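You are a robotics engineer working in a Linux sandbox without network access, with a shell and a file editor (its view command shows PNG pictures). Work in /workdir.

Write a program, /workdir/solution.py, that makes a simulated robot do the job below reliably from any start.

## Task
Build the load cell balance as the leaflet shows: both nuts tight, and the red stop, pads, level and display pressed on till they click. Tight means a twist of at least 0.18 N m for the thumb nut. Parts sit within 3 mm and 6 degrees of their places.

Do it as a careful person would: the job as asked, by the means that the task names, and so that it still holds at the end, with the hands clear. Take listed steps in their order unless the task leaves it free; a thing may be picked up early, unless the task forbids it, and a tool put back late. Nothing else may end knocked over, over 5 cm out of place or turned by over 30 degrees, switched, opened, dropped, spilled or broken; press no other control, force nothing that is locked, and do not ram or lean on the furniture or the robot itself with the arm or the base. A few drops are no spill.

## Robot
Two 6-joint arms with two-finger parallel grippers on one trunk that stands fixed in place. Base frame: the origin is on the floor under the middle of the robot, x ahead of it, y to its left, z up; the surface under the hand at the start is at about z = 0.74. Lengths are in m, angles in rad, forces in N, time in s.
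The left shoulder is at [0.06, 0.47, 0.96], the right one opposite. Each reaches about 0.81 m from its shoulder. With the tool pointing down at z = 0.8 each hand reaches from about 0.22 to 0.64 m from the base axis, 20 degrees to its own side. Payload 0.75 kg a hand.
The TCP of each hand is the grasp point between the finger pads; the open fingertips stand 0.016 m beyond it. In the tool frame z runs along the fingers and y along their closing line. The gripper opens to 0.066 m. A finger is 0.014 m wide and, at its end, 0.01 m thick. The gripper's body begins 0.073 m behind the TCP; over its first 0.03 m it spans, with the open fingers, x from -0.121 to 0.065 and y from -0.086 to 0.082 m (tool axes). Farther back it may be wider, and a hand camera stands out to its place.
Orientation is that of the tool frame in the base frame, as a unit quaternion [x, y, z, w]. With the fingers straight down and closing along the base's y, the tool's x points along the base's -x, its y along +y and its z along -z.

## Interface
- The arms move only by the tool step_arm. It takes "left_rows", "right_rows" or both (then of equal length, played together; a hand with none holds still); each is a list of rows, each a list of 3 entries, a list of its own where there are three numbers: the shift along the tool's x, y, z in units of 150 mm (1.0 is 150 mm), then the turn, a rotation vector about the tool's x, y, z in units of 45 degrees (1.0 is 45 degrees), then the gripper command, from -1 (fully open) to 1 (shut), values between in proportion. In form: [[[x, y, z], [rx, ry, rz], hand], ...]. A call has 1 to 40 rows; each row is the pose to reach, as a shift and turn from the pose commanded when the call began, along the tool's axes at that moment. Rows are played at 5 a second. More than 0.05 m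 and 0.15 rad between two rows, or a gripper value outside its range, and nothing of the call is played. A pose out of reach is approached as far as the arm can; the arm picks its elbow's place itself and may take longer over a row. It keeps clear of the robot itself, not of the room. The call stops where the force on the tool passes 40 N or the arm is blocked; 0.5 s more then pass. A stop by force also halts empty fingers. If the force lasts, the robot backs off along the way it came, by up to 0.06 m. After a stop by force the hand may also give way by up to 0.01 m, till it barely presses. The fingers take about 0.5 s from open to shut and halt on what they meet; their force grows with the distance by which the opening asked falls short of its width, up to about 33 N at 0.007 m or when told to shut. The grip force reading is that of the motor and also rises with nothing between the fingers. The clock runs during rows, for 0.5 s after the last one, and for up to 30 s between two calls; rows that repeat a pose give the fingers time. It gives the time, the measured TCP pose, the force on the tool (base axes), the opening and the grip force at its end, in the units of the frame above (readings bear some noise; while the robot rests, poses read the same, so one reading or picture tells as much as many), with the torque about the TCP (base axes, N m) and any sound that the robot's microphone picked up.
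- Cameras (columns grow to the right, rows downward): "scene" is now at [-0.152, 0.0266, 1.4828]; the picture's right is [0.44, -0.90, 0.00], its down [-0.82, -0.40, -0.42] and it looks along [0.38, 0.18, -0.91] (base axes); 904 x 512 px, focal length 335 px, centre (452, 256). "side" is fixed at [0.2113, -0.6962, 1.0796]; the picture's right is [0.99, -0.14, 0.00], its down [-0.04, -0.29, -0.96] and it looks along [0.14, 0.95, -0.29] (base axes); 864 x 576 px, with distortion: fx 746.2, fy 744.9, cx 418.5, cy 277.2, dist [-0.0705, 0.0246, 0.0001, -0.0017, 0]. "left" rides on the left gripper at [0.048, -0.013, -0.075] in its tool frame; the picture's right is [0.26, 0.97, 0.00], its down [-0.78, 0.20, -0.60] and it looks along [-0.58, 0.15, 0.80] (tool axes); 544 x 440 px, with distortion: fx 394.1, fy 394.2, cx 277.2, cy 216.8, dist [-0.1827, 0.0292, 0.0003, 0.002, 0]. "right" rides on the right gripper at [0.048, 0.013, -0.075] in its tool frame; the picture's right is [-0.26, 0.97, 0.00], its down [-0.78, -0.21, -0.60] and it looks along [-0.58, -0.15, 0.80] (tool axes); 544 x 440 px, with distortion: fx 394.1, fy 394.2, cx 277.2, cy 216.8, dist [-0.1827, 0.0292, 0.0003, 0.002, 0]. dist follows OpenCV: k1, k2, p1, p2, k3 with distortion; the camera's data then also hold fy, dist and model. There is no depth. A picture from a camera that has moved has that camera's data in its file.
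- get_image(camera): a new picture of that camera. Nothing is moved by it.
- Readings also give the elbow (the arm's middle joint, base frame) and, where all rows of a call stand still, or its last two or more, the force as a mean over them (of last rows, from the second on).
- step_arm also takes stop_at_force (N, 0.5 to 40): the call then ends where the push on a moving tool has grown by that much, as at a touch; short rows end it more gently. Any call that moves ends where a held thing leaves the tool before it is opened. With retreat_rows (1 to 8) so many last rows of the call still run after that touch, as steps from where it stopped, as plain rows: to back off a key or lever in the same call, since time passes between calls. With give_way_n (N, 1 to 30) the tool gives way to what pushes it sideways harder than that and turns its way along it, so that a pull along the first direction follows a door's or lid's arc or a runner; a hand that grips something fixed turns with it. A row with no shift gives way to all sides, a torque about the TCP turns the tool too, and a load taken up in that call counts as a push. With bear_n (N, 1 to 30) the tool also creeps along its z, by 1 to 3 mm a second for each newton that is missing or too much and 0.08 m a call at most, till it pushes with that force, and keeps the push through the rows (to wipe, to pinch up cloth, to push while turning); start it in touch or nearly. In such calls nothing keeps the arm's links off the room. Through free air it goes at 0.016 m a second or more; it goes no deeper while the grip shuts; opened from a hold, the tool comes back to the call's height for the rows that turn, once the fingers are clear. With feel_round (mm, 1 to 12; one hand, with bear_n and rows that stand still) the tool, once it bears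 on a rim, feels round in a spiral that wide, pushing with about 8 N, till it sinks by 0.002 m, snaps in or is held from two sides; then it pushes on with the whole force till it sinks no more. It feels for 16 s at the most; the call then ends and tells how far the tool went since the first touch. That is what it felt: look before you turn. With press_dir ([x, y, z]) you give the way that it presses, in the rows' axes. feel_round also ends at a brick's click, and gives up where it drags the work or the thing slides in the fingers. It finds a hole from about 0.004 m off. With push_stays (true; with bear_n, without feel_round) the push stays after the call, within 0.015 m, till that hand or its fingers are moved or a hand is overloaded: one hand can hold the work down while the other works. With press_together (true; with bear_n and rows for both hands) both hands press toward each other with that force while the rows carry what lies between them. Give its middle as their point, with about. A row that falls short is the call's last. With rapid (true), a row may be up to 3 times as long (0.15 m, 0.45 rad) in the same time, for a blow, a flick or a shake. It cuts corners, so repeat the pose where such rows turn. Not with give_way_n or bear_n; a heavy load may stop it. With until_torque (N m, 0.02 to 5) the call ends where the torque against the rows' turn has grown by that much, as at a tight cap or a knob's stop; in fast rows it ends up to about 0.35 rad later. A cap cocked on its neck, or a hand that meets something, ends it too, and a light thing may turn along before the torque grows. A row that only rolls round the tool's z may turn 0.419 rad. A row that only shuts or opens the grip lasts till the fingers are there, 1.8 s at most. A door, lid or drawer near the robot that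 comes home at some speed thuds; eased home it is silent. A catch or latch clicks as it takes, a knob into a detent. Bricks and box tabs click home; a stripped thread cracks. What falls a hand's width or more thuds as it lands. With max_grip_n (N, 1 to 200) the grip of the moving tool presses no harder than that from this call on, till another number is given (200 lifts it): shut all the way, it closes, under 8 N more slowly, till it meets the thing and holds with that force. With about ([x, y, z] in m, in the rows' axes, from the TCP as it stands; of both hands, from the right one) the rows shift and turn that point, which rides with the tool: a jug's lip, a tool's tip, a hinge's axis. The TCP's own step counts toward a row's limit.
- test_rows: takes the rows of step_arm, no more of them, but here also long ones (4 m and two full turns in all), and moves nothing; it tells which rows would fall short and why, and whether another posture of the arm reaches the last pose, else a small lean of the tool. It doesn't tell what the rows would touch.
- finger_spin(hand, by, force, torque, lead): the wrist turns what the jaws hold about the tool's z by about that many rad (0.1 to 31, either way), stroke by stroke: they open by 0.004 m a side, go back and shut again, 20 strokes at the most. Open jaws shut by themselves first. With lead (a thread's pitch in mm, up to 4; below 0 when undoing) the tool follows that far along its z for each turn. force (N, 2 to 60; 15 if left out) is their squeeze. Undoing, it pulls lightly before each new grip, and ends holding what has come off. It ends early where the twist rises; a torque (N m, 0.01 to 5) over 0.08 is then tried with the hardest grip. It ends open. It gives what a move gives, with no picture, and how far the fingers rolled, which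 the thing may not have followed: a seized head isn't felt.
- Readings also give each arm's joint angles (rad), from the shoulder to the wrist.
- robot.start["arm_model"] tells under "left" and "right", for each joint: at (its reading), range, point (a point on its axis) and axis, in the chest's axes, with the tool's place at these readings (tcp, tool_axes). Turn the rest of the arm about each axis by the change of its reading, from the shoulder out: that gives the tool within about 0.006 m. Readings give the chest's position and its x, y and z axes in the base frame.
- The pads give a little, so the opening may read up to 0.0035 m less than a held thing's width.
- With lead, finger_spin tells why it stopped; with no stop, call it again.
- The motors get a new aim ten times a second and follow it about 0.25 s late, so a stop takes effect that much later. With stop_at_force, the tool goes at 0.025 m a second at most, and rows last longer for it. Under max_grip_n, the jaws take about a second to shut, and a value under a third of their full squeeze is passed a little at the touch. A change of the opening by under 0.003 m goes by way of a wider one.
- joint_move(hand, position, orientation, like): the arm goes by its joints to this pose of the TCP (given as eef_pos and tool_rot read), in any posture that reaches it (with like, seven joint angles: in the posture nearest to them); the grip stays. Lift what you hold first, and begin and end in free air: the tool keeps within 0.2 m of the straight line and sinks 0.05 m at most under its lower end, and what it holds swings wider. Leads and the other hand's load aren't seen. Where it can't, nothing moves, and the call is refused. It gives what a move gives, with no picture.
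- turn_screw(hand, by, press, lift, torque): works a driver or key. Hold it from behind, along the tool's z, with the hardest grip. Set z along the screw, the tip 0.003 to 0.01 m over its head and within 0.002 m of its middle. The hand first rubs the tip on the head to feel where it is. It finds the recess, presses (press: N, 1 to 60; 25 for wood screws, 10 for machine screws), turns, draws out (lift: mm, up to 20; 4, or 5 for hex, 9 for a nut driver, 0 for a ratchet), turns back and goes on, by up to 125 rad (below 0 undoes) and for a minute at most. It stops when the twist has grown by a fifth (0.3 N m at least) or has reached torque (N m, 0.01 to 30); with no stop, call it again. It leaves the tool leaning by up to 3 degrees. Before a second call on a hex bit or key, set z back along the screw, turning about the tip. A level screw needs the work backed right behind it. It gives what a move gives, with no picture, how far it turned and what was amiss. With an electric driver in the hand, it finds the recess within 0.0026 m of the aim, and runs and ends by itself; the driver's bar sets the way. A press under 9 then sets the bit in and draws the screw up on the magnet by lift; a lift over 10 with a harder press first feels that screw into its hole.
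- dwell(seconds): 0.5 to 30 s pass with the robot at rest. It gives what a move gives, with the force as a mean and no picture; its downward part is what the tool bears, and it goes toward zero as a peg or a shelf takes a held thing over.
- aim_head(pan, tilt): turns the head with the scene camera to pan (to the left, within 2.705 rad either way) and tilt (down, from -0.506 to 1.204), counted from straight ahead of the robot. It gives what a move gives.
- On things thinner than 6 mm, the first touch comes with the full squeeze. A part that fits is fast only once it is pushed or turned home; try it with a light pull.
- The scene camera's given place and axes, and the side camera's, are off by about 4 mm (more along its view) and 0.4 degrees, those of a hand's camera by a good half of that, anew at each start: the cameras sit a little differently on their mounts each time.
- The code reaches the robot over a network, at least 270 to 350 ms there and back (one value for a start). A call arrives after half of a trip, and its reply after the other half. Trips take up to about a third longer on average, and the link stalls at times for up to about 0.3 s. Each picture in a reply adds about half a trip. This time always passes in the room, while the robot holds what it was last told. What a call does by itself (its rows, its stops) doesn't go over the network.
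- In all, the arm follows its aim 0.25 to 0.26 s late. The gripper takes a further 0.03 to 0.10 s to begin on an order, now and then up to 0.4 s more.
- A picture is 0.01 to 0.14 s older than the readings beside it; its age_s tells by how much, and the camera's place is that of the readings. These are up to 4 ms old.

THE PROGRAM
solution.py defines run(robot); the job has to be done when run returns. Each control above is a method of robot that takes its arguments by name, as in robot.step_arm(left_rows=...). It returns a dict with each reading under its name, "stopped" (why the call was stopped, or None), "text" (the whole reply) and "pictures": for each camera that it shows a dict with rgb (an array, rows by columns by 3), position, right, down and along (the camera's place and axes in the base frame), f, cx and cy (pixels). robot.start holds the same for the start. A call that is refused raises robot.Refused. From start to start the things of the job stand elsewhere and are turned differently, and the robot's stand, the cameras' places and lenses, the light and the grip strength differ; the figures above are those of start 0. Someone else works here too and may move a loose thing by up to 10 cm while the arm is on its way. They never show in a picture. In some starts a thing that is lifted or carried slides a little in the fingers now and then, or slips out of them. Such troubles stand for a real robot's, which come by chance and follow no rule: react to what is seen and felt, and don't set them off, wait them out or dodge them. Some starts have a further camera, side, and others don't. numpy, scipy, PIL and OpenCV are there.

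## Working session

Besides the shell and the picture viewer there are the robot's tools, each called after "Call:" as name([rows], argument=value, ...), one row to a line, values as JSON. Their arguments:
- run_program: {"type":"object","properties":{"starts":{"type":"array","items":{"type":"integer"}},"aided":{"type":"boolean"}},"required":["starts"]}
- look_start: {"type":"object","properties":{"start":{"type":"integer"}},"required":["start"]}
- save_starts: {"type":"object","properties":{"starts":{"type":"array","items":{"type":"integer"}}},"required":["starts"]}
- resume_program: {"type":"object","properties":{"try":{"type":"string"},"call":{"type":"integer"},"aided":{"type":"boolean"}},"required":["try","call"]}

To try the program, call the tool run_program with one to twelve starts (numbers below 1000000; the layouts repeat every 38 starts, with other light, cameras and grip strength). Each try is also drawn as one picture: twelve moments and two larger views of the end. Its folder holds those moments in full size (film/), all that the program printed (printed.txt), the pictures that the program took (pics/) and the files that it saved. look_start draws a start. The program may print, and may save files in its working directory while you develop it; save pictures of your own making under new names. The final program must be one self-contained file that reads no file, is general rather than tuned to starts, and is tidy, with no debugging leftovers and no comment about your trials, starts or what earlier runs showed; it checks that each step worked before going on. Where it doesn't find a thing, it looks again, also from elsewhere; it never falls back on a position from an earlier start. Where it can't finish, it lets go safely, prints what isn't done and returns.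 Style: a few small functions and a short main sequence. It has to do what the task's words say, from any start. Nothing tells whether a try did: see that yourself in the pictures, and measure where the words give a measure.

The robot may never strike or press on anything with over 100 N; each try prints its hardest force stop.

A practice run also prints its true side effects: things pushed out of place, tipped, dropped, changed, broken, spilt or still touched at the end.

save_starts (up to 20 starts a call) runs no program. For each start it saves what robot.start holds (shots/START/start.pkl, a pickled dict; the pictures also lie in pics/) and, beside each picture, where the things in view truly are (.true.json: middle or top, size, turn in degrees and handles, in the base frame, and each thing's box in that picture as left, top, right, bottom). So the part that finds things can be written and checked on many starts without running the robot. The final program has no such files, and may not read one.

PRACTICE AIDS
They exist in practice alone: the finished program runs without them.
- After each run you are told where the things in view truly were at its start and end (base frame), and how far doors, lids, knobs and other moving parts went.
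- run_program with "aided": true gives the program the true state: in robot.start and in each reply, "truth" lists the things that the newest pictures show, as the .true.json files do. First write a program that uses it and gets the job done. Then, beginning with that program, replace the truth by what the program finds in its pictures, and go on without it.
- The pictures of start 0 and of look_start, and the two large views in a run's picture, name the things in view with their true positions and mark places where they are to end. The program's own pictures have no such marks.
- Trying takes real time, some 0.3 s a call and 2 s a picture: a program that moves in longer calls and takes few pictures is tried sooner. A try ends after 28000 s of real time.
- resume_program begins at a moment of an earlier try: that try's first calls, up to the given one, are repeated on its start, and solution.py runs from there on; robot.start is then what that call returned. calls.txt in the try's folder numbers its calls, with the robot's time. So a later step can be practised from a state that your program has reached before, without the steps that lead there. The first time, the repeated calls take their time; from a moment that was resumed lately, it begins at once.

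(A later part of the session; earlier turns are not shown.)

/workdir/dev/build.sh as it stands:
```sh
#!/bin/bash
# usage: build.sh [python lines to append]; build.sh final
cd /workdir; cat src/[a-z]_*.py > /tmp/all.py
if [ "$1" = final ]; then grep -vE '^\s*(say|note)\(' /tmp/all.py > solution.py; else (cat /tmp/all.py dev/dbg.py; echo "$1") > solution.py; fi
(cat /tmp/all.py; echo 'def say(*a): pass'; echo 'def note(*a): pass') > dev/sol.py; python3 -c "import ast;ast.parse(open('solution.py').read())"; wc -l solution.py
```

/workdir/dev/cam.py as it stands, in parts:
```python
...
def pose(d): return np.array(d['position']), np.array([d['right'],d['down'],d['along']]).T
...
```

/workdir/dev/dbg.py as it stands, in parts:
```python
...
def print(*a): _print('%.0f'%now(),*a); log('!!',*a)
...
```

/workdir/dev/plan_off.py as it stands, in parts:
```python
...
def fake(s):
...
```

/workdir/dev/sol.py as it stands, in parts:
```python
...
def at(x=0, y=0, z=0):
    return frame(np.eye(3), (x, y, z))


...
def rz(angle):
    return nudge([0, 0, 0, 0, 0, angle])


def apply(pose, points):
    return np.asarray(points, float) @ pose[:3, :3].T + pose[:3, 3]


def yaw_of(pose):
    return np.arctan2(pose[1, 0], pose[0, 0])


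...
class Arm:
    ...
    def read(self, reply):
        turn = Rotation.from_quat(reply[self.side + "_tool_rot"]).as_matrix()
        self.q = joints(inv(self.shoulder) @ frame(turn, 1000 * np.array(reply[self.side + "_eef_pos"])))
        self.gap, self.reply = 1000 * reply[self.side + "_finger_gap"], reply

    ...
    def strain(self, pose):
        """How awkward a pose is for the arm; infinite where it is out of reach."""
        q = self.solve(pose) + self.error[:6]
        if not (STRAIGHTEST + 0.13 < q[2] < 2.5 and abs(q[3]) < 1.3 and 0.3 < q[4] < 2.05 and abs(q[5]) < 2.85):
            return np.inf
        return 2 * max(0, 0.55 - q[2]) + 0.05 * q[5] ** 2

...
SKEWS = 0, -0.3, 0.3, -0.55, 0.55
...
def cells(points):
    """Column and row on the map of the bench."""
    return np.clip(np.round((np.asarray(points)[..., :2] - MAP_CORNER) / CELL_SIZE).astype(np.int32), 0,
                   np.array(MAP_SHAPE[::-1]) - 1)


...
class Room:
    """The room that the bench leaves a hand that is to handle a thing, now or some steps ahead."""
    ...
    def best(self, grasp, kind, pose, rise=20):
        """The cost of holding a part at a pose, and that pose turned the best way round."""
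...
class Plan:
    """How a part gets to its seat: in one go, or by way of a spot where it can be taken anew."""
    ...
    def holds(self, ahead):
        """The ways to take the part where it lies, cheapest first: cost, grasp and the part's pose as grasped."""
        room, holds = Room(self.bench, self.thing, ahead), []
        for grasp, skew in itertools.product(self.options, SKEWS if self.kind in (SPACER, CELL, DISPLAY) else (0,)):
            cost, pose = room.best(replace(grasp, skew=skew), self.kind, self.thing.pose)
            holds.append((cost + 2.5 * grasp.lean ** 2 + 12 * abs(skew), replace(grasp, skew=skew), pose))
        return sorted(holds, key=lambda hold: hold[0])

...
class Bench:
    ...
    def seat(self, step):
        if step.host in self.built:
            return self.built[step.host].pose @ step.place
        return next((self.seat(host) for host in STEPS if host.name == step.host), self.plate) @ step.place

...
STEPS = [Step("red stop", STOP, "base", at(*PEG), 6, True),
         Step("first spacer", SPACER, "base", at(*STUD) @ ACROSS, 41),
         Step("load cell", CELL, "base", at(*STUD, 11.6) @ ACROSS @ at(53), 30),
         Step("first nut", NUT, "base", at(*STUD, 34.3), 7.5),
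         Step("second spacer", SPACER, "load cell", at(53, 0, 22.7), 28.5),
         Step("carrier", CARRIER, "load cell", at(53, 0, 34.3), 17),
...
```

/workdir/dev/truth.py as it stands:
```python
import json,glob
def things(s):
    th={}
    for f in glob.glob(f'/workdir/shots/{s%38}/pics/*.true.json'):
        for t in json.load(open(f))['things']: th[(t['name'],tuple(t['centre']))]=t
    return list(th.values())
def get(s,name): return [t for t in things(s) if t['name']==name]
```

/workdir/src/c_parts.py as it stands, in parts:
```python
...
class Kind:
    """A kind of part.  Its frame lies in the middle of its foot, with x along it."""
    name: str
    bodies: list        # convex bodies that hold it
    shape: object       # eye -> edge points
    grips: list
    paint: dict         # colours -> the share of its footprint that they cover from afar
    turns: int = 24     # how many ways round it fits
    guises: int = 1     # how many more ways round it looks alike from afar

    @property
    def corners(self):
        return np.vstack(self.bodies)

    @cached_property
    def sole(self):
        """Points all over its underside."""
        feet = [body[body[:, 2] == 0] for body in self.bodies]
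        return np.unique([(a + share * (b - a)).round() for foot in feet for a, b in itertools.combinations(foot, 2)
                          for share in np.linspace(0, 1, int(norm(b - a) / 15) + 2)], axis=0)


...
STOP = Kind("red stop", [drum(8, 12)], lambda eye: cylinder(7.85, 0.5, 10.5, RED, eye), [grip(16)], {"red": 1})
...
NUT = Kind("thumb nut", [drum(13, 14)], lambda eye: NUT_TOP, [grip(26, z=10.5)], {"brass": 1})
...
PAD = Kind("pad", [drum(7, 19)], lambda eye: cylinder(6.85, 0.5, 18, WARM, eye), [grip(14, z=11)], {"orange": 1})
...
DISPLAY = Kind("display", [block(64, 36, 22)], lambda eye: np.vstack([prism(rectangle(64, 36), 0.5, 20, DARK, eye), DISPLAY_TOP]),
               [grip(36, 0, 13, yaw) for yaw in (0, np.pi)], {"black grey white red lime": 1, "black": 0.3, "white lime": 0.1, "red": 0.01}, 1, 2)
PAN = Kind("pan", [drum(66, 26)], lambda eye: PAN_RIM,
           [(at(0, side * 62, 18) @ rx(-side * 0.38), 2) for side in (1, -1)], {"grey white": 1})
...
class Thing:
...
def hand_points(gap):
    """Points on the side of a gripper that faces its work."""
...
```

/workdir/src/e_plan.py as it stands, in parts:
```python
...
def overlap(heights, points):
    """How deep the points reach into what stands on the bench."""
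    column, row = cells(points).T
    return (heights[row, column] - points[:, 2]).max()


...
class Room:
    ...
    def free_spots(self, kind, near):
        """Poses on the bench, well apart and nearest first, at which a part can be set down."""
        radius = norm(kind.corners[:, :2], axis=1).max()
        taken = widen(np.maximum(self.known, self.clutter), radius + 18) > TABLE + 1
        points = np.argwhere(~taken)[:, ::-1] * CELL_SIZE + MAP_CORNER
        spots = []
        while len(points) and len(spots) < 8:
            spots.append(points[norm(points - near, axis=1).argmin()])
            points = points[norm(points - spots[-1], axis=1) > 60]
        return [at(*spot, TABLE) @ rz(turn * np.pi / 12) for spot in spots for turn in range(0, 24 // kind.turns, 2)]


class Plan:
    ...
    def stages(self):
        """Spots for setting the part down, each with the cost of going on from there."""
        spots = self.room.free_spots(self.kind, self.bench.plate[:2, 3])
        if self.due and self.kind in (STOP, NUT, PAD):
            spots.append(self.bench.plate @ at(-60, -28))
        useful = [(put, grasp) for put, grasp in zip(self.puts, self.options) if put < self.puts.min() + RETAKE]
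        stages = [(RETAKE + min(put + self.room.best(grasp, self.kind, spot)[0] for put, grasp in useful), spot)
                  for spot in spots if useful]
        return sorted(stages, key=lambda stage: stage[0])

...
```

```bash
cd /workdir; cat > dev/plan_dbg.py <<'EOF'
from plan_off import *
s=int(sys.argv[1]); name=sys.argv[2]
b=fake(s)
th=[t for t in b.loose if t.kind.name==name][0]; p=Plan(b,th)
print('thing',th.pose[:2,3],np.degrees(yaw_of(th.pose)),b.plate[:2,3])
print([(t.kind.name,t.pose[:2,3].round().tolist()) for t in b.loose if norm((t.pose-th.pose)[:2,3])<150])
print(' puts',[(g.arm.side[0],round(np.degrees(g.lean)),round(float(c),1)) for g,c in zip(p.options,p.puts) if c<np.inf])
for k in range(0,13,3): print(k,[(g.arm.side[0],round(np.degrees(g.lean)),g.skew,round(float(c),1)) for c,g,_ in p.holds(k) if c<np.inf])
print(' stages',[(round(float(c),1),sp[:2,3].round().tolist(),round(np.degrees(yaw_of(sp)))) for c,sp in p.stages if c<np.inf][:8])
room=Room(b,th)
for g in p.options:
  for sk in SKEWS:
    g=replace(g,skew=sk); tool=th.pose@rz(sk)@g.hold; pts=hand_points(g.opening); hand=apply(tool,pts)-np.where(pts[:,2:]<-20,(0,0,6),0)
    c,r=cells(hand).T; d=room.close[r,c]-hand[:,2]; k=d.argmax()
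    if g.arm.strain(tool)<9: print(g.arm.side,round(np.degrees(g.lean)),sk,round(g.arm.strain(tool),2),round(d[k],1),pts[k].round(),hand[k].round())
EOF
dev/py dev/plan_dbg.py 22 display > /tmp/a.txt & dev/py dev/plan_dbg.py 26 display > /tmp/b.txt; wait; cat /tmp/a.txt /tmp/b.txt
```

```text
thing [619. -56.] -52.0 [465.  30.]
[('pan', [586.0, -181.0]), ('display', [619.0, -56.0]), ('pad', [575.0, 8.0])]
 puts [('l', 0, 0.1), ('l', 5, 0.1), ('l', 10, 0.4), ('l', 15, 0.8), ('l', 20, 1.4), ('l', 25, 2.1), ('l', 30, 3.0), ('l', 35, 4.2), ('l', -8, 0.2), ('l', -16, 0.9), ('l', 0, 0.6), ('l', 5, 0.7), ('l', 10, 1.1), ('l', 15, 1.9), ('l', -8, 0.7), ('l', -16, 1.2)]
0 []
3 []
6 []
9 []
12 []
 stages [(2.6, [600.0, 214.0], -30), (2.7, [600.0, 214.0], 0), (2.7, [600.0, 214.0], -60), (3.0, [600.0, 214.0], 30), (3.1, [600.0, 214.0], -90), (3.2, [600.0, 214.0], 150), (3.2, [600.0, 214.0], -150), (3.2, [600.0, 214.0], 180)]
thing [ 553. -157.] -18.0 [465.  30.]
[('pan', [568.0, -293.0]), ('thumb nut', [667.0, -125.0]), ('display', [553.0, -157.0])]
 puts [('l', 0, 0.1), ('l', 5, 0.1), ('l', 10, 0.4), ('l', 15, 0.8), ('l', 20, 1.4), ('l', 25, 2.1), ('l', 30, 3.0), ('l', 35, 4.0), ('l', 40, 5.2), ('l', -8, 0.2), ('l', -16, 0.9), ('l', 0, 0.6), ('l', 5, 0.7), ('l', 10, 1.1), ('l', 15, 1.9), ('l', -8, 0.7), ('l', -16, 1.2)]
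0 [('r', 5, 0, 0.1), ('r', 0, 0, 0.2), ('r', 10, 0, 0.2), ('r', 15, 0, 0.3), ('r', 20, 0, 0.4), ('r', 0, 0, 0.5), ('r', -8, 0, 0.5), ('r', -16, 0, 0.6), ('r', 25, 0, 0.6), ('r', 30, 0, 0.9), ('r', 35, 0, 1.2), ('r', 5, 0, 1.2), ('r', 40, 0, 1.5), ('r', 5, 0.3, 3.7), ('r', 10, 0.3, 3.7), ('r', 0, 0.3, 3.7), ('r', 5, -0.3, 3.8), ('r', 0, -0.3, 3.8), ('r', 15, 0.3, 3.8), ('r', 10, -0.3, 3.8), ('r', 15, -0.3, 4.0), ('r', 20, 0.3, 4.0), ('r', -8, -0.3, 4.0), ('r', 0, -0.3, 4.0), ('r', -16, -0.3, 4.1), ('r', 20, -0.3, 4.1), ('r', 25, 0.3, 4.2), ('r', 0, 0.3, 4.3), ('r', -8, 0.3, 4.3), ('r', 25, -0.3, 4.3), ('r', -16, 0.3, 4.4), ('r', 30, 0.3, 4.4), ('r', 5, -0.3, 4.4), ('r', 30, -0.3, 4.5), ('r', -8, -0.3, 4.6), ('r', 35, 0.3, 4.7), ('r', 35, -0.3, 4.8), ('r', 40, 0.3, 5.1), ('r', 40, -0.3, 5.1), ('r', 5, 0.55, 6.6), ('r', 10, 0.55, 6.7), ('r', 0, 0.55, 6.7), ('r', 15, 0.55, 6.8), ('r', 5, -0.55, 6.8), ('r', 0, -0.55, 6.9), ('r', -8, -0.55, 6.9), ('r', 10, -0.55, 6.9), ('r', 0, -0.55, 6.9), ('r', 20, 0.55, 6.9), ('r', 15, -0.55, 7.0), ('r', -16, -0.55, 7.0), ('r', 5, -0.55, 7.1), ('r', 25, 0.55, 7.1), ('r', -8, -0.55, 7.1), ('r', 20, -0.55, 7.2), ('r', 30, 0.55, 7.3), ('r', 10, -0.55, 7.4), ('r', 25, -0.55, 7.4), ('r', 0, 0.55, 7.4), ('r', -8, 0.55, 7.4), ('r', -16, 0.55, 7.5), ('r', 30, -0.55, 7.6), ('r', 35, 0.55, 7.6), ('r', -16, -0.55, 7.7), ('r', 15, -0.55, 7.7), ('r', 35, -0.55, 7.9), ('r', 40, -0.55, 8.2)]
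3 [('r', 5, 0, 0.1), ('r', 0, 0, 0.2), ('r', 10, 0, 0.2), ('r', 15, 0, 0.3), ('r', 20, 0, 0.4), ('r', 0, 0, 0.5), ('r', -8, 0, 0.5), ('r', -16, 0, 0.6), ('r', 25, 0, 0.6), ('r', 30, 0, 0.9), ('r', 35, 0, 1.2), ('r', 5, 0, 1.2), ('r', 40, 0, 1.5), ('r', 5, 0.3, 3.7), ('r', 10, 0.3, 3.7), ('r', 0, 0.3, 3.7), ('r', 5, -0.3, 3.8), ('r', 0, -0.3, 3.8), ('r', 15, 0.3, 3.8), ('r', 10, -0.3, 3.8), ('r', 15, -0.3, 4.0), ('r', 20, 0.3, 4.0), ('r', -8, -0.3, 4.0), ('r', 0, -0.3, 4.0), ('r', -16, -0.3, 4.1), ('r', 20, -0.3, 4.1), ('r', 25, 0.3, 4.2), ('r', 0, 0.3, 4.3), ('r', -8, 0.3, 4.3), ('r', 25, -0.3, 4.3), ('r', -16, 0.3, 4.4), ('r', 30, 0.3, 4.4), ('r', 5, -0.3, 4.4), ('r', 30, -0.3, 4.5), ('r', -8, -0.3, 4.6), ('r', 35, 0.3, 4.7), ('r', 35, -0.3, 4.8), ('r', 40, 0.3, 5.1), ('r', 40, -0.3, 5.1), ('r', 5, 0.55, 6.6), ('r', 10, 0.55, 6.7), ('r', 0, 0.55, 6.7), ('r', 15, 0.55, 6.8), ('r', 5, -0.55, 6.8), ('r', 0, -0.55, 6.9), ('r', -8, -0.55, 6.9), ('r', 10, -0.55, 6.9), ('r', 0, -0.55, 6.9), ('r', 20, 0.55, 6.9), ('r', 15, -0.55, 7.0), ('r', -16, -0.55, 7.0), ('r', 5, -0.55, 7.1), ('r', 25, 0.55, 7.1), ('r', -8, -0.55, 7.1), ('r', 20, -0.55, 7.2), ('r', 30, 0.55, 7.3), ('r', 10, -0.55, 7.4), ('r', 25, -0.55, 7.4), ('r', 0, 0.55, 7.4), ('r', -8, 0.55, 7.4), ('r', -16, 0.55, 7.5), ('r', 30, -0.55, 7.6), ('r', 35, 0.55, 7.6), ('r', -16, -0.55, 7.7), ('r', 15, -0.55, 7.7), ('r', 35, -0.55, 7.9), ('r', 40, -0.55, 8.2)]
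6 [('r', 5, 0, 0.1), ('r', 0, 0, 0.2), ('r', 10, 0, 0.2), ('r', 15, 0, 0.3), ('r', 20, 0, 0.4), ('r', 0, 0, 0.5), ('r', -8, 0, 0.5), ('r', -16, 0, 0.6), ('r', 25, 0, 0.6), ('r', 30, 0, 0.9), ('r', 35, 0, 1.2), ('r', 5, 0, 1.2), ('r', 40, 0, 1.5), ('r', 5, 0.3, 3.7), ('r', 10, 0.3, 3.7), ('r', 0, 0.3, 3.7), ('r', 5, -0.3, 3.8), ('r', 0, -0.3, 3.8), ('r', 15, 0.3, 3.8), ('r', 10, -0.3, 3.8), ('r', 15, -0.3, 4.0), ('r', 20, 0.3, 4.0), ('r', -8, -0.3, 4.0), ('r', 0, -0.3, 4.0), ('r', -16, -0.3, 4.1), ('r', 20, -0.3, 4.1), ('r', 25, 0.3, 4.2), ('r', 0, 0.3, 4.3), ('r', -8, 0.3, 4.3), ('r', 25, -0.3, 4.3), ('r', -16, 0.3, 4.4), ('r', 30, 0.3, 4.4), ('r', 5, -0.3, 4.4), ('r', 30, -0.3, 4.5), ('r', -8, -0.3, 4.6), ('r', 35, 0.3, 4.7), ('r', 35, -0.3, 4.8), ('r', 40, 0.3, 5.1), ('r', 40, -0.3, 5.1), ('r', 5, 0.55, 6.6), ('r', 10, 0.55, 6.7), ('r', 0, 0.55, 6.7), ('r', 15, 0.55, 6.8), ('r', 5, -0.55, 6.8), ('r', 0, -0.55, 6.9), ('r', -8, -0.55, 6.9), ('r', 10, -0.55, 6.9), ('r', 0, -0.55, 6.9), ('r', 20, 0.55, 6.9), ('r', 15, -0.55, 7.0), ('r', 5, -0.55, 7.1), ('r', 25, 0.55, 7.1), ('r', -8, -0.55, 7.1), ('r', 20, -0.55, 7.2), ('r', 30, 0.55, 7.3), ('r', 10, -0.55, 7.4), ('r', 25, -0.55, 7.4), ('r', 0, 0.55, 7.4), ('r', -8, 0.55, 7.4), ('r', -16, 0.55, 7.5), ('r', 30, -0.55, 7.6), ('r', 35, 0.55, 7.6), ('r', -16, -0.55, 7.7), ('r', 15, -0.55, 7.7), ('r', 35, -0.55, 7.9), ('r', 40, -0.55, 8.2)]
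9 [('r', 5, 0, 0.1), ('r', 0, 0, 0.2), ('r', 10, 0, 0.2), ('r', 15, 0, 0.3), ('r', 20, 0, 0.4), ('r', 0, 0, 0.5), ('r', -8, 0, 0.5), ('r', -16, 0, 0.6), ('r', 25, 0, 0.6), ('r', 30, 0, 0.9), ('r', 35, 0, 1.2), ('r', 5, 0, 1.2), ('r', 40, 0, 1.5), ('r', 5, 0.3, 3.7), ('r', 10, 0.3, 3.7), ('r', 0, 0.3, 3.7), ('r', 5, -0.3, 3.8), ('r', 0, -0.3, 3.8), ('r', 15, 0.3, 3.8), ('r', 10, -0.3, 3.8), ('r', 15, -0.3, 4.0), ('r', 20, 0.3, 4.0), ('r', -8, -0.3, 4.0), ('r', 0, -0.3, 4.0), ('r', -16, -0.3, 4.1), ('r', 20, -0.3, 4.1), ('r', 25, 0.3, 4.2), ('r', 0, 0.3, 4.3), ('r', -8, 0.3, 4.3), ('r', 25, -0.3, 4.3), ('r', -16, 0.3, 4.4), ('r', 30, 0.3, 4.4), ('r', 5, -0.3, 4.4), ('r', 30, -0.3, 4.5), ('r', -8, -0.3, 4.6), ('r', 35, 0.3, 4.7), ('r', 35, -0.3, 4.8), ('r', 40, 0.3, 5.1), ('r', 40, -0.3, 5.1), ('r', 5, 0.55, 6.6), ('r', 10, 0.55, 6.7), ('r', 0, 0.55, 6.7), ('r', 15, 0.55, 6.8), ('r', 5, -0.55, 6.8), ('r', 0, -0.55, 6.9), ('r', 10, -0.55, 6.9), ('r', 0, -0.55, 6.9), ('r', 20, 0.55, 6.9), ('r', 15, -0.55, 7.0), ('r', 5, -0.55, 7.1), ('r', 25, 0.55, 7.1), ('r', -8, -0.55, 7.1), ('r', 20, -0.55, 7.2), ('r', 30, 0.55, 7.3), ('r', 10, -0.55, 7.4), ('r', 25, -0.55, 7.4), ('r', 0, 0.55, 7.4), ('r', -8, 0.55, 7.4), ('r', -16, 0.55, 7.5), ('r', 30, -0.55, 7.6), ('r', 35, 0.55, 7.6), ('r', -16, -0.55, 7.7), ('r', 15, -0.55, 7.7), ('r', 35, -0.55, 7.9), ('r', 40, -0.55, 8.2)]
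12 [('r', 5, 0, 0.1), ('r', 0, 0, 0.2), ('r', 10, 0, 0.2), ('r', 15, 0, 0.3), ('r', 20, 0, 0.4), ('r', 0, 0, 0.5), ('r', -8, 0, 0.5), ('r', -16, 0, 0.6), ('r', 25, 0, 0.6), ('r', 30, 0, 0.9), ('r', 35, 0, 1.2), ('r', 5, 0, 1.2), ('r', 40, 0, 1.5), ('r', 5, 0.3, 3.7), ('r', 10, 0.3, 3.7), ('r', 0, 0.3, 3.7), ('r', 5, -0.3, 3.8), ('r', 0, -0.3, 3.8), ('r', 15, 0.3, 3.8), ('r', 10, -0.3, 3.8), ('r', 15, -0.3, 4.0), ('r', 20, 0.3, 4.0), ('r', -8, -0.3, 4.0), ('r', 0, -0.3, 4.0), ('r', -16, -0.3, 4.1), ('r', 20, -0.3, 4.1), ('r', 25, 0.3, 4.2), ('r', 0, 0.3, 4.3), ('r', -8, 0.3, 4.3), ('r', 25, -0.3, 4.3), ('r', -16, 0.3, 4.4), ('r', 30, 0.3, 4.4), ('r', 5, -0.3, 4.4), ('r', 30, -0.3, 4.5), ('r', -8, -0.3, 4.6), ('r', 35, 0.3, 4.7), ('r', 35, -0.3, 4.8), ('r', 40, 0.3, 5.1), ('r', 40, -0.3, 5.1), ('r', 5, 0.55, 6.6), ('r', 10, 0.55, 6.7), ('r', 0, 0.55, 6.7), ('r', 15, 0.55, 6.8), ('r', 5, -0.55, 6.8), ('r', 0, -0.55, 6.9), ('r', 10, -0.55, 6.9), ('r', 0, -0.55, 6.9), ('r', 20, 0.55, 6.9), ('r', 15, -0.55, 7.0), ('r', 5, -0.55, 7.1), ('r', 25, 0.55, 7.1), ('r', -8, -0.55, 7.1), ('r', 20, -0.55, 7.2), ('r', 30, 0.55, 7.3), ('r', 10, -0.55, 7.4), ('r', 25, -0.55, 7.4), ('r', 0, 0.55, 7.4), ('r', -8, 0.55, 7.4), ('r', -16, 0.55, 7.5), ('r', 30, -0.55, 7.6), ('r', 35, 0.55, 7.6), ('r', -16, -0.55, 7.7), ('r', 15, -0.55, 7.7), ('r', 35, -0.55, 7.9), ('r', 40, -0.55, 8.2)]
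 stages [(2.6, [480.0, 268.0], -30), (2.6, [480.0, 268.0], 0), (2.6, [480.0, 268.0], -60), (2.7, [480.0, 268.0], 30), (2.7, [480.0, 268.0], -90), (2.8, [480.0, 268.0], 60), (2.8, [480.0, 268.0], -120), (3.0, [480.0, 268.0], 90)]
right 0 0 0.08 -7.0 [-8. 25. 16.] [ 569. -136.  747.]
right 0 -0.3 0.1 -7.0 [-8. 28. 16.] [ 576. -139.  747.]
right 0 0.3 0.07 -7.0 [-8. 28. 16.] [ 562. -129.  747.]
right 0 -0.55 0.13 -7.0 [-8. 32. 16.] [ 583. -143.  747.]
right 0 0.55 0.06 -7.0 [-8. 32. 16.] [ 554. -123.  747.]
right 5 0 0.04 -7.1 [ 8. 25. 16.] [ 556. -132.  747.]
right 5 -0.3 0.08 -7.1 [ 8. 28. 16.] [ 565. -131.  747.]
right 5 0.3 0.02 -7.1 [ 8. 28. 16.] [ 548. -129.  747.]
right 5 -0.55 0.11 -7.1 [ 8. 32. 16.] [ 574. -132.  747.]
right 5 0.55 0.01 -7.1 [ 8. 32. 16.] [ 540. -127.  747.]
right 10 0 0.05 -7.3 [ 8. 25. 16.] [ 556. -132.  747.]
right 10 -0.3 0.08 -7.3 [ 8. 28. 16.] [ 565. -131.  747.]
right 10 0.3 0.02 -7.3 [ 8. 28. 16.] [ 549. -129.  747.]
right 10 -0.55 0.12 -7.3 [ 8. 32. 16.] [ 574. -132.  747.]
right 10 0.55 0.01 -7.3 [ 8. 32. 16.] [ 541. -127.  747.]
right 15 0 0.06 -7.4 [ 8. 25. 16.] [ 557. -132.  747.]
right 15 -0.3 0.09 -7.4 [ 8. 28. 16.] [ 566. -132.  747.]
right 15 0.3 0.03 -7.4 [ 8. 28. 16.] [ 549. -129.  747.]
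right 15 -0.55 0.13 -7.4 [ 8. 32. 16.] [ 575. -133.  747.]
right 15 0.55 0.01 -7.4 [ 8. 32. 16.] [ 541. -126.  747.]
right 20 0 0.07 -7.5 [ 8. 25. 16.] [ 557. -132.  748.]
right 20 -0.3 0.11 -7.5 [ 8. 28. 16.] [ 566. -132.  748.]
right 20 0.3 0.04 -7.5 [ 8. 28. 16.] [ 550. -129.  748.]
right 20 -0.55 0.14 -7.5 [ 8. 32. 16.] [ 575. -133.  748.]
right 20 0.55 0.01 -7.5 [ 8. 32. 16.] [ 542. -126.  748.]
right 25 0 0.08 -7.6 [ 8. 25. 16.] [ 558. -132.  748.]
right 25 -0.3 0.12 -7.6 [ 8. 28. 16.] [ 567. -132.  748.]
right 25 0.3 0.05 -7.6 [ 8. 28. 16.] [ 550. -129.  748.]
right 25 -0.55 0.15 -7.6 [ 8. 32. 16.] [ 576. -134.  748.]
right 25 0.55 0.02 -7.6 [ 8. 32. 16.] [ 543. -126.  748.]
right 30 0 0.1 -7.8 [ 8. 25. 16.] [ 559. -133.  748.]
right 30 -0.3 0.13 -7.8 [ 8. 28. 16.] [ 567. -133.  748.]
right 30 0.3 0.07 -7.8 [ 8. 28. 16.] [ 551. -129.  748.]
right 30 -0.55 0.16 -7.8 [ 8. 32. 16.] [ 576. -134.  748.]
right 30 0.55 0.03 -7.8 [ 8. 32. 16.] [ 543. -126.  748.]
right 35 0 0.12 -7.9 [ 8. 25. 16.] [ 559. -133.  748.]
right 35 -0.3 0.15 -7.9 [ 8. 28. 16.] [ 568. -133.  748.]
right 35 0.3 0.09 -7.9 [ 8. 28. 16.] [ 552. -129.  748.]
right 35 -0.55 0.17 -7.9 [ 8. 32. 16.] [ 577. -135.  748.]
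right 35 0.55 0.06 -7.9 [ 8. 32. 16.] [ 544. -126.  748.]
right 40 0 0.15 -8.0 [ 8. 25. 16.] [ 560. -133.  748.]
right 40 -0.3 0.16 -8.0 [ 8. 28. 16.] [ 569. -134.  748.]
right 40 0.3 0.13 -8.0 [ 8. 28. 16.] [ 553. -129.  748.]
right 40 -0.55 0.17 -8.0 [ 8. 32. 16.] [ 577. -135.  748.]
right -8 -0.3 0.45 -6.8 [-8. 28. 16.] [ 576. -139.  747.]
right -8 -0.55 0.24 -6.8 [-8. 32. 16.] [ 583. -142.  747.]
right -16 -0.55 0.43 -6.6 [-8. 32. 16.] [ 582. -141.  747.]
right 0 0 0.26 -7.0 [-8. 25. 16.] [ 537. -178.  747.]
right 0 -0.3 0.2 -7.0 [-8. 28. 16.] [ 530. -175.  747.]
right 0 0.3 0.33 -7.0 [-8. 28. 16.] [ 544. -185.  747.]
right 0 -0.55 0.16 -7.0 [-8. 32. 16.] [ 523. -171.  747.]
right 0 0.55 0.4 -7.0 [-8. 32. 16.] [ 552. -191.  747.]
right 5 0 0.59 -7.1 [ 8. 25. 16.] [ 550. -182.  747.]
right 5 -0.3 0.4 -7.1 [ 8. 28. 16.] [ 541. -183.  747.]
right 5 -0.55 0.24 -7.1 [ 8. 32. 16.] [ 532. -182.  747.]
right 10 -0.55 0.34 -7.3 [ 8. 32. 16.] [ 532. -182.  747.]
right 15 -0.55 0.46 -7.4 [ 8. 32. 16.] [ 531. -181.  747.]
right -8 0 0.24 -6.8 [-8. 25. 16.] [ 538. -178.  747.]
right -8 -0.3 0.17 -6.8 [-8. 28. 16.] [ 530. -175.  747.]
right -8 0.3 0.31 -6.8 [-8. 28. 16.] [ 545. -185.  747.]
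right -8 -0.55 0.13 -6.8 [-8. 32. 16.] [ 523. -172.  747.]
right -8 0.55 0.38 -6.8 [-8. 32. 16.] [ 553. -190.  747.]
right -16 0 0.21 -6.6 [-8. 25. 16.] [ 539. -179.  747.]
right -16 -0.3 0.15 -6.6 [-8. 28. 16.] [ 531. -176.  747.]
right -16 0.3 0.28 -6.6 [-8. 28. 16.] [ 546. -185.  747.]
right -16 -0.55 0.12 -6.6 [-8. 32. 16.] [ 524. -173.  747.]
right -16 0.55 0.36 -6.6 [-8. 32. 16.] [ 554. -190.  747.]
```

```bash
cd /workdir; python3 - <<'EOF'
def sub(f,a,b,c=1):
    s=open(f).read(); assert s.count(a)>=1,(f,a); open(f,'w').write(s.replace(a,b) if c==0 else s.replace(a,b,c))
sub('src/e_plan.py','''        if self.due and self.kind in (STOP, NUT, PAD):
            spots.append(self.bench.plate @ at(-60, -28))
''','''        if self.due:
            on_base = [self.bench.plate @ at(-63, y) @ turn for y in (-50, -25, 0) for turn in self.kind.headings]
            spots += [spot for spot in on_base if overlap(self.room.close, apply(spot, self.kind.sole)) < 1]
''')
sub('src/e_plan.py','''@ rz(turn * np.pi / 12) for spot in spots for turn in range(0, 24 // kind.turns, 2)]''','''@ turn for spot in spots for turn in kind.headings]''')
sub('src/c_parts.py','''    @cached_property
    def sole(self):''','''    @property
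    def headings(self):
        return [rz(k * np.pi / 12) for k in range(0, 24 // self.turns, 2)]

    @cached_property
    def sole(self):''')
EOF
dev/build.sh; (dev/py dev/plan_off.py 26 3 > /tmp/a.txt 2>&1 & dev/py dev/plan_off.py 9 21 > /tmp/b.txt 2>&1; wait); cat /tmp/a.txt /tmp/b.txt
```

```text
1276 solution.py
26 [465.  30.] 50s stop:L15 spacer:L5 cell:L5 nut:L15>L0 spacer:L20 carrier:R15 nut:R35>L15 p1:R10 p2:L20 p3:L10 p4:L25 level:L15 display:FAIL pan:R0
3 [415. -20.] 54s stop:L15 spacer:L0 cell:L5 nut:L0 spacer:L20 carrier:R0 nut:L0>R0 p1:R0 p2:L25 p3:L10 p4:L10 level:L20 display:R40s-0.6>R5 pan:R0
9 [415.  80.] 38s stop:L15 spacer:L0 cell:L0 nut:L0 spacer:L5 carrier:R15 nut:L0 p1:L5 p2:L5 p3:L0 p4:L0 level:L0 display:R40>L25 pan:R0
21 [465. -20.] 66s stop:L30 spacer:L5 cell:L15 nut:L0 spacer:L5w>R10 carrier:R5 nut:L5>R5 p1:R0 p2:R15 p3:L15 p4:L15 level:L5>R0 display:R30>R-16 pan:R0
```

```bash
cd /workdir; cat > dev/plan_dbg2.py <<'EOF'
from plan_off import *
b=fake(26)
for st in STEPS[:-2]: b.built[st.name]=Thing(st.kind,b.seat(st))
b.loose=[t for t in b.loose if t.kind in (DISPLAY,PAN)]
th=[t for t in b.loose if t.kind is DISPLAY][0]; p=Plan(b,th)
for x,y in itertools.product((-55,-63,-70),(-60,-50,-25,0,15)):
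  o=[]
  for k,turn in enumerate(DISPLAY.headings[:6]):
    spot=b.plate@at(x,y)@turn
    if overlap(p.room.close,apply(spot,DISPLAY.sole))<1:
        o.append((k*30,[min((round(float(p.room.best(g,DISPLAY,spot)[0]),1),round(np.degrees(g.lean))) for g in p.options if g.arm is a) for a in b.arms]))
  print(x,y,o)
EOF
dev/py dev/plan_dbg2.py
```

```text
-55 -60 [(0, [(inf, -16), (inf, -16)])]
-55 -50 [(150, [(inf, -16), (inf, -16)])]
-55 -25 []
-55 0 []
-55 15 []
-63 -60 []
-63 -50 []
-63 -25 [(60, [(inf, -16), (inf, -16)]), (90, [(inf, -16), (inf, -16)]), (120, [(inf, -16), (inf, -16)])]
-63 0 []
-63 15 []
-70 -60 [(30, [(inf, -16), (inf, -16)])]
-70 -50 [(0, [(inf, -16), (inf, -16)]), (30, [(inf, -16), (inf, -16)])]
-70 -25 [(0, [(0.1, 0), (0.1, 0)]), (60, [(inf, -16), (inf, -16)]), (90, [(inf, -16), (inf, -16)]), (120, [(inf, -16), (inf, -16)])]
-70 0 [(0, [(0.1, 5), (0.1, 10)]), (150, [(0.0, -8), (inf, -16)])]
-70 15 []
```

```bash
cd /workdir; python3 - <<'EOF'
def sub(f,a,b,c=1):
    s=open(f).read(); assert s.count(a)>=1,(f,a); open(f,'w').write(s.replace(a,b) if c==0 else s.replace(a,b,c))
sub('src/e_plan.py','''self.bench.plate @ at(-63, y) @ turn for y in (-50, -25, 0) for turn''','''self.bench.plate @ at(x, y) @ turn for x, y in ((-58, -30), (-70, -20), (-70, 0)) for turn''')
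EOF
dev/build.sh; dev/py dev/plan_off.py 26
```

```text
1276 solution.py
26 [465.  30.] 33s stop:L15 spacer:L5 cell:L5 nut:L15>L0 spacer:L20 carrier:R15 nut:R35>L15 p1:R10 p2:L20 p3:L10 p4:L25 level:L15 display:R5>L0 pan:R0
```

Call:
run_program(starts=[0,1,3,26,27,30])

```text
start 0: the program ran to its end; ended at 816 s after 378 calls; force stops 3, the hardest at 48 N; side effects: none; picture: runs/018_start0/film.png
truly, at the start (base frame, m): blue spacer middle [0.371, 0.468, 0.746], turned -43.0 degrees; bar load cell middle [0.371, 0.355, 0.765], turned 5.0 degrees; blue spacer middle [0.506, 0.344, 0.746], turned -120.0 degrees; pan carrier middle [0.309, -0.108, 0.748], turned 179.0 degrees; round pan middle [0.525, -0.159, 0.753], turned -180.0 degrees; overload stop middle [0.266, 0.397, 0.746], turned -37.0 degrees; thumb nut middle [0.4, 0.29, 0.747], turned -66.0 degrees; thumb nut middle [0.503, 0.285, 0.747], turned 69.0 degrees; bubble level middle [0.547, 0.193, 0.748], turned -132.0 degrees; display module middle [0.497, 0.113, 0.751], turned 96.0 degrees; pan pad middle [0.253, 0.162, 0.749], turned -105.0 degrees; pan pad middle [0.33, 0.404, 0.749], turned 79.0 degrees; pan pad middle [0.481, -0.068, 0.749], turned -135.0 degrees; pan pad middle [0.52, -0.034, 0.749], turned 103.0 degrees; balance base middle [0.365, 0.13, 0.768], turned -90.0 degrees; yellow tipped slug middle [0.35, -0.31, 0.76], turned 0.0 degrees
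truly, at the end (base frame, m): blue spacer middle [0.385, 0.215, 0.76], turned -89.0 degrees; bar load cell middle [0.385, 0.162, 0.791], turned -89.0 degrees; blue spacer middle [0.506, 0.344, 0.746], turned -120.0 degrees; pan carrier middle [0.309, -0.108, 0.748], turned 179.0 degrees; round pan middle [0.525, -0.159, 0.753], turned -180.0 degrees; overload stop middle [0.386, 0.109, 0.76], turned -66.0 degrees; thumb nut middle [0.485, 0.245, 0.747], turned -52.0 degrees; thumb nut middle [0.384, 0.215, 0.795], turned 49.0 degrees; bubble level middle [0.547, 0.193, 0.748], turned -132.0 degrees; display module middle [0.497, 0.113, 0.751], turned 96.0 degrees; pan pad middle [0.253, 0.162, 0.749], turned -105.0 degrees; pan pad middle [0.33, 0.404, 0.749], turned 79.0 degrees; pan pad middle [0.481, -0.068, 0.749], turned -135.0 degrees; pan pad middle [0.52, -0.034, 0.749], turned 103.0 degrees; check weight body middle [0.385, -0.46, 0.788], turned -90.0 degrees; blue weight case middle [0.3, 0.58, 0.748], turned -84.0 degrees
398 first nut: the left arm was stopped in row 2 (left hand): the held thing left the tool
518 first nut: the first nut does not go on
648 first nut: the left arm was stopped in row 6 (left hand): the force on the tool passed its limit at 43 N (the readings are from after the stop)
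654 first nut: the left arm was stopped in row 7 (left hand): the force on the tool passed its limit at 48 N (the readings are from after the stop)
663 first nut: the left arm was stopped in row 6 (left hand): the force on the tool passed its limit at 40 N (the readings are from after the stop)
797 first nut: the first nut does not go on
816 Not done: first nut, second spacer, carrier, second nut, pad 1, pad 2, pad 3, pad 4, level, display, pan

start 1: the program ran to its end; ended at 1049 s after 446 calls; force stops 2, the hardest at 40 N; side effects: none; picture: runs/018_start1/film.png
truly, at the start (base frame, m): blue spacer middle [0.504, 0.374, 0.746], turned -100.0 degrees; bar load cell middle [0.331, 0.36, 0.765], turned 104.0 degrees; blue spacer middle [0.309, 0.223, 0.746], turned -128.0 degrees; pan carrier middle [0.34, -0.178, 0.748], turned 178.0 degrees; round pan middle [0.552, -0.241, 0.753], turned 161.0 degrees; overload stop middle [0.557, 0.239, 0.746], turned -142.0 degrees; thumb nut middle [0.466, 0.268, 0.747], turned -66.0 degrees; thumb nut middle [0.404, 0.36, 0.747], turned -106.0 degrees; bubble level middle [0.573, 0.156, 0.748], turned 43.0 degrees; display module middle [0.56, 0.044, 0.751], turned 33.0 degrees; pan pad middle [0.529, 0.144, 0.749], turned 57.0 degrees; pan pad middle [0.557, -0.116, 0.749], turned -34.0 degrees; pan pad middle [0.44, 0.221, 0.749], turned 174.0 degrees; pan pad middle [0.625, 0.182, 0.749], turned 94.0 degrees; balance base middle [0.415, 0.03, 0.768], turned -90.0 degrees; red weight tin middle [0.445, 0.485, 0.748], turned -102.0 degrees
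truly, at the end (base frame, m): blue spacer middle [0.442, 0.001, 0.794], turned 91.0 degrees; bar load cell middle [0.441, 0.054, 0.791], turned -89.0 degrees; blue spacer middle [0.44, 0.108, 0.76], turned -89.0 degrees; pan carrier middle [0.442, 0.001, 0.808], turned -89.0 degrees; round pan middle [0.552, -0.241, 0.753], turned 161.0 degrees; overload stop middle [0.441, 0.002, 0.76], turned -125.0 degrees; thumb nut middle [0.442, 0.001, 0.819], turned 165.0 degrees; thumb nut middle [0.44, 0.108, 0.795], turned -167.0 degrees; bubble level middle [0.573, 0.156, 0.748], turned 43.0 degrees; display module middle [0.558, 0.049, 0.751], turned 33.0 degrees; pan pad middle [0.529, 0.144, 0.749], turned 57.0 degrees; pan pad middle [0.557, -0.116, 0.749], turned -34.0 degrees; pan pad middle [0.44, 0.221, 0.749], turned 174.0 degrees; pan pad middle [0.625, 0.182, 0.749], turned 94.0 degrees; green tipped slug middle [0.355, -0.41, 0.76], turned 0.0 degrees; check weight body middle [0.435, -0.56, 0.788], turned -90.0 degrees
460 second spacer: the left arm was stopped in row 6 (left hand): the force on the tool passed its limit at 40 N (the readings are from after the stop)
549 carrier: something is in the way beside the display
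591 carrier: something is in the way beside the display
698 second nut: the left arm was stopped in row 1 (left hand): the force on the tool passed its limit at 40 N (the readings are from after the stop)
881 second nut: the thumb nut has come off its stud
901 second nut: the thumb nut is not where it seemed to be
937 second nut: the thumb nut is not where it seemed to be
974 second nut: the thumb nut is not where it seemed to be
1039 second nut: the thumb nut is not where it seemed to be
1048 Not done: second nut, pad 1, pad 2, pad 3, pad 4, level, display, pan

start 3: the program crashed; ended at 996 s after 462 calls; force stops 2, the hardest at 49 N; side effects: kit nut0 is still touched; picture: runs/018_start3/film.png
truly, at the start (base frame, m): blue spacer middle [0.572, 0.261, 0.746], turned -127.0 degrees; bar load cell middle [0.345, 0.293, 0.765], turned 71.0 degrees; blue spacer middle [0.546, 0.341, 0.746], turned 5.0 degrees; pan carrier middle [0.368, -0.276, 0.748], turned -89.0 degrees; round pan middle [0.527, -0.268, 0.753], turned -73.0 degrees; overload stop middle [0.599, 0.188, 0.746], turned 29.0 degrees; thumb nut middle [0.469, 0.168, 0.747], turned 60.0 degrees; thumb nut middle [0.358, 0.171, 0.747], turned 127.0 degrees; bubble level middle [0.606, 0.116, 0.748], turned -148.0 degrees; display module middle [0.571, -0.051, 0.751], turned 122.0 degrees; pan pad middle [0.476, 0.238, 0.749], turned 12.0 degrees; pan pad middle [0.489, 0.348, 0.749], turned 70.0 degrees; pan pad middle [0.522, 0.171, 0.749], turned -38.0 degrees; pan pad middle [0.297, 0.02, 0.749], turned 72.0 degrees; balance base middle [0.415, -0.02, 0.768], turned -90.0 degrees; blue weight case middle [0.35, 0.43, 0.748], turned -84.0 degrees
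truly, at the end (base frame, m): blue spacer middle [0.438, 0.062, 0.76], turned 90.0 degrees; bar load cell middle [0.438, 0.009, 0.791], turned -90.0 degrees; blue spacer middle [0.546, 0.341, 0.746], turned 5.0 degrees; pan carrier middle [0.368, -0.276, 0.748], turned -89.0 degrees; round pan middle [0.527, -0.268, 0.753], turned -73.0 degrees; overload stop middle [0.437, -0.043, 0.76], turned -62.0 degrees; thumb nut middle [0.338, 0.144, 0.748], turned -6.0 degrees; thumb nut middle [0.437, 0.063, 0.795], turned 103.0 degrees; bubble level middle [0.606, 0.116, 0.748], turned -148.0 degrees; display module middle [0.571, -0.051, 0.751], turned 122.0 degrees; pan pad middle [0.476, 0.238, 0.749], turned 12.0 degrees; pan pad middle [0.489, 0.348, 0.749], turned 70.0 degrees; pan pad middle [0.522, 0.171, 0.749], turned -38.0 degrees; pan pad middle [0.297, 0.02, 0.749], turned 72.0 degrees; balance base middle [0.415, -0.02, 0.768], turned -90.0 degrees; green tipped slug middle [0.355, -0.46, 0.76], turned 0.0 degrees
430 first nut: the thumb nut has come off its stud
564 first nut: the first nut does not go on
595 first nut: the thumb nut is not where it seemed to be
721 first nut: the first nut does not go on
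858 first nut: the first nut does not go on
986 first nut: the left arm was stopped in row 6 (left hand): the force on the tool passed its limit at 40 N (the readings are from after the stop)
Traceback (most recent call last):
  File "solution.py", line 1232, in run
    free_hands(bench)
    ~~~~~~~~~~^^^^^^^
  File "solution.py", line 1205, in free_hands
    set_down(bench, min(spots, key=lambda option: option[0])[1])
    ~~~~~~~~^^^^^^^^^^^^^^^^^^^^^^^^^^^^^^^^^^^^^^^^^^^^^^^^^^^^
  File "solution.py", line 1046, in set_down
    arm.move(at(z=-4) @ spot @ grasp.hold, 3, free=False)
    ~~~~~~~~^^^^^^^^^^^^^^^^^^^^^^^^^^^^^^^^^^^^^^^^^^^^^
  File "solution.py", line 488, in move
    self.follow(self.line(self.tool, goal, step), free)
    ~~~~~~~~~~~^^^^^^^^^^^^^^^^^^^^^^^^^^^^^^^^^^^^^^^^
  File "solution.py", line 476, in follow
    self.play(commands + commands[-1:])
    ~~~~~~~~~^^^^^^^^^^^^^^^^^^^^^^^^^^
  File "solution.py", line 463, in play
    raise Trouble("the %s arm was %s" % (self.side, stopped.split(";")[0]))
<run_path>.Trouble: the left arm was stopped in row 5 (left hand): the force on the tool passed its limit at 49 N (the readings are from after the stop)

start 26: the program ran to its end; ended at 1042 s after 453 calls; force stops 1, the hardest at 40 N; side effects: none; picture: runs/018_start26/film.png
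truly, at the start (base frame, m): blue spacer middle [0.583, 0.195, 0.746], turned -151.0 degrees; bar load cell middle [0.457, 0.202, 0.765], turned -10.0 degrees; blue spacer middle [0.648, 0.354, 0.746], turned 142.0 degrees; pan carrier middle [0.401, -0.29, 0.748], turned 43.0 degrees; round pan middle [0.568, -0.293, 0.753], turned -95.0 degrees; overload stop middle [0.492, 0.368, 0.746], turned 21.0 degrees; thumb nut middle [0.651, 0.267, 0.747], turned -149.0 degrees; thumb nut middle [0.667, -0.125, 0.747], turned 174.0 degrees; bubble level middle [0.39, 0.264, 0.748], turned -113.0 degrees; display module middle [0.553, -0.157, 0.751], turned -18.0 degrees; pan pad middle [0.672, 0.172, 0.749], turned -59.0 degrees; pan pad middle [0.537, 0.304, 0.749], turned -36.0 degrees; pan pad middle [0.58, 0.131, 0.749], turned -88.0 degrees; pan pad middle [0.349, -0.065, 0.749], turned -103.0 degrees; balance base middle [0.465, 0.03, 0.768], turned -90.0 degrees; blue weight case middle [0.4, 0.48, 0.748], turned -84.0 degrees
truly, at the end (base frame, m): blue spacer middle [0.487, 0.006, 0.794], turned 90.0 degrees; bar load cell middle [0.488, 0.06, 0.791], turned -90.0 degrees; blue spacer middle [0.487, 0.113, 0.76], turned 90.0 degrees; pan carrier middle [0.488, 0.006, 0.808], turned 90.0 degrees; round pan middle [0.568, -0.293, 0.753], turned -95.0 degrees; overload stop middle [0.488, 0.007, 0.76], turned -10.0 degrees; thumb nut middle [0.488, 0.113, 0.795], turned 145.0 degrees; thumb nut middle [0.488, 0.007, 0.821], turned 67.0 degrees; bubble level middle [0.39, 0.264, 0.748], turned -113.0 degrees; display module middle [0.553, -0.157, 0.751], turned -18.0 degrees; pan pad middle [0.672, 0.172, 0.749], turned -59.0 degrees; pan pad middle [0.537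, 0.304, 0.749], turned -36.0 degrees; pan pad middle [0.58, 0.131, 0.749], turned -88.0 degrees; pan pad middle [0.349, -0.065, 0.749], turned -103.0 degrees; green tipped slug middle [0.405, -0.41, 0.76], turned 0.0 degrees; blue weight case middle [0.4, 0.48, 0.748], turned -84.0 degrees
336 first nut: the left arm was stopped in row 5 (left hand): the force on the tool passed its limit at 40 N (the readings are from after the stop)
844 second nut: the thumb nut has come off its stud
864 second nut: the thumb nut is not where it seemed to be
902 second nut: the thumb nut is not where it seemed to be
940 second nut: the thumb nut is not where it seemed to be
986 second nut: no thumb nut is to be seen within reach
1031 second nut: no thumb nut is to be seen within reach
1042 Not done: second nut, pad 1, pad 2, pad 3, pad 4, level, display, pan

start 27: the program ran to its end; ended at 753 s after 282 calls; force stops 1, the hardest at 46 N; side effects: none; picture: runs/018_start27/film.png
truly, at the start (base frame, m): blue spacer middle [0.317, 0.355, 0.746], turned 127.0 degrees; bar load cell middle [0.379, 0.418, 0.765], turned -90.0 degrees; blue spacer middle [0.624, 0.432, 0.746], turned 82.0 degrees; pan carrier middle [0.395, -0.12, 0.748], turned 82.0 degrees; round pan middle [0.552, -0.081, 0.753], turned 173.0 degrees; overload stop middle [0.524, 0.189, 0.746], turned -47.0 degrees; thumb nut middle [0.308, 0.423, 0.747], turned -102.0 degrees; thumb nut middle [0.562, 0.332, 0.747], turned -170.0 degrees; bubble level middle [0.528, 0.281, 0.748], turned -88.0 degrees; display module middle [0.596, 0.182, 0.751], turned 7.0 degrees; pan pad middle [0.5, 0.02, 0.749], turned 94.0 degrees; pan pad middle [0.48, 0.527, 0.749], turned -114.0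 degrees; pan pad middle [0.507, 0.383, 0.749], turned -1.0 degrees; pan pad middle [0.399, -0.007, 0.749], turned 29.0 degrees; balance base middle [0.415, 0.18, 0.768], turned -90.0 degrees; blue weight case middle [0.35, 0.63, 0.748], turned -84.0 degrees
truly, at the end (base frame, m): blue spacer middle [0.431, 0.267, 0.76], turned 92.0 degrees; bar load cell middle [0.433, 0.214, 0.791], turned -88.0 degrees; blue spacer middle [0.624, 0.432, 0.746], turned 82.0 degrees; pan carrier middle [0.395, -0.12, 0.748], turned 82.0 degrees; round pan middle [0.552, -0.081, 0.753], turned 173.0 degrees; overload stop middle [0.434, 0.161, 0.76], turned -90.0 degrees; thumb nut middle [0.431, 0.267, 0.795], turned -142.0 degrees; thumb nut middle [0.445, 0.299, 0.767], turned 6.0 degrees; bubble level middle [0.528, 0.281, 0.748], turned -88.0 degrees; display module middle [0.596, 0.182, 0.751], turned 7.0 degrees; pan pad middle [0.5, 0.02, 0.749], turned 94.0 degrees; pan pad middle [0.48, 0.527, 0.749], turned -114.0 degrees; pan pad middle [0.507, 0.383, 0.749], turned -1.0 degrees; pan pad middle [0.399, -0.007, 0.749], turned 29.0 degrees; check weight body middle [0.435, -0.41, 0.788], turned -90.0 degrees; blue weight case middle [0.35, 0.63, 0.748], turned -84.0 degrees
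459 first nut: the thumb nut has come off its stud
546 first nut: the thumb nut has come off its stud
567 first nut: the thumb nut is not where it seemed to be
598 first nut: the thumb nut is not where it seemed to be
672 first nut: the thumb nut is not where it seemed to be
744 first nut: the thumb nut is not where it seemed to be
753 Not done: first nut, second spacer, carrier, second nut, pad 1, pad 2, pad 3, pad 4, level, display, pan

start 30: the program crashed; ended at 415 s after 181 calls; force stops 0; side effects: kit nut1 is still touched; picture: runs/018_start30/film.png
truly, at the start (base frame, m): blue spacer middle [0.444, 0.458, 0.746], turned -131.0 degrees; bar load cell middle [0.359, 0.358, 0.765], turned 67.0 degrees; blue spacer middle [0.581, 0.419, 0.746], turned 0.0 degrees; pan carrier middle [0.435, -0.224, 0.748], turned 55.0 degrees; round pan middle [0.6, -0.161, 0.753], turned -178.0 degrees; overload stop middle [0.602, 0.084, 0.746], turned 78.0 degrees; thumb nut middle [0.452, 0.344, 0.747], turned 149.0 degrees; thumb nut middle [0.617, 0.254, 0.747], turned 175.0 degrees; bubble level middle [0.668, 0.4, 0.748], turned 32.0 degrees; display module middle [0.53, 0.301, 0.751], turned -11.0 degrees; pan pad middle [0.43, 0.397, 0.749], turned 139.0 degrees; pan pad middle [0.655, 0.174, 0.749], turned -18.0 degrees; pan pad middle [0.592, 0.303, 0.749], turned -19.0 degrees; pan pad middle [0.595, 0.347, 0.749], turned 26.0 degrees; balance base middle [0.465, 0.08, 0.768], turned -90.0 degrees; blue weight case middle [0.4, 0.53, 0.748], turned -84.0 degrees
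truly, at the end (base frame, m): blue spacer middle [0.493, 0.159, 0.76], turned 88.0 degrees; bar load cell middle [0.492, 0.106, 0.791], turned -92.0 degrees; blue spacer middle [0.541, 0.352, 0.746], turned 2.0 degrees; pan carrier middle [0.435, -0.224, 0.748], turned 55.0 degrees; round pan middle [0.6, -0.161, 0.753], turned -178.0 degrees; overload stop middle [0.49, 0.053, 0.76], turned 106.0 degrees; thumb nut middle [0.493, 0.158, 0.801], turned 145.0 degrees; thumb nut middle [0.485, 0.171, 0.873], turned -49.0 degrees; bubble level middle [0.668, 0.4, 0.748], turned 32.0 degrees; display module middle [0.53, 0.301, 0.751], turned -11.0 degrees; pan pad middle [0.43, 0.397, 0.749], turned 139.0 degrees; pan pad middle [0.655, 0.174, 0.749], turned -18.0 degrees; pan pad middle [0.592, 0.303, 0.749], turned -19.0 degrees; pan pad middle [0.595, 0.347, 0.749], turned 26.0 degrees; balance base middle [0.469, 0.076, 0.768], turned -92.0 degrees; check weight body middle [0.485, -0.51, 0.788], turned -90.0 degrees
134 first spacer: the spacer is not where it seemed to be
330 first nut: the thumb nut has come off its stud
411 first nut: the thumb nut has slid in the fingers
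Traceback (most recent call last):
  File "solution.py", line 1230, in run
    if not insist(bench, step):
           ~~~~~~^^^^^^^^^^^^^
  File "solution.py", line 1275, in insist
    ok=_insist(b,step); keep(b,step.name); return ok and step.name!=UNTIL
  File "solution.py", line 1213, in insist
    free_hands(bench) if attempt else None
    ~~~~~~~~~~^^^^^^^
  File "solution.py", line 1205, in free_hands
    set_down(bench, min(spots, key=lambda option: option[0])[1])
    ~~~~~~~~^^^^^^^^^^^^^^^^^^^^^^^^^^^^^^^^^^^^^^^^^^^^^^^^^^^^
  File "solution.py", line 1045, in set_down
    travel(bench, arm, at(z=20) @ spot @ grasp.hold)
                       ~~~~~~~~~^~~~~~
ValueError: matmul: Input operand 1 does not have enough dimensions (has 0, gufunc core with signature (n?,k),(k,m?)->(n?,m?) requires 1)
```

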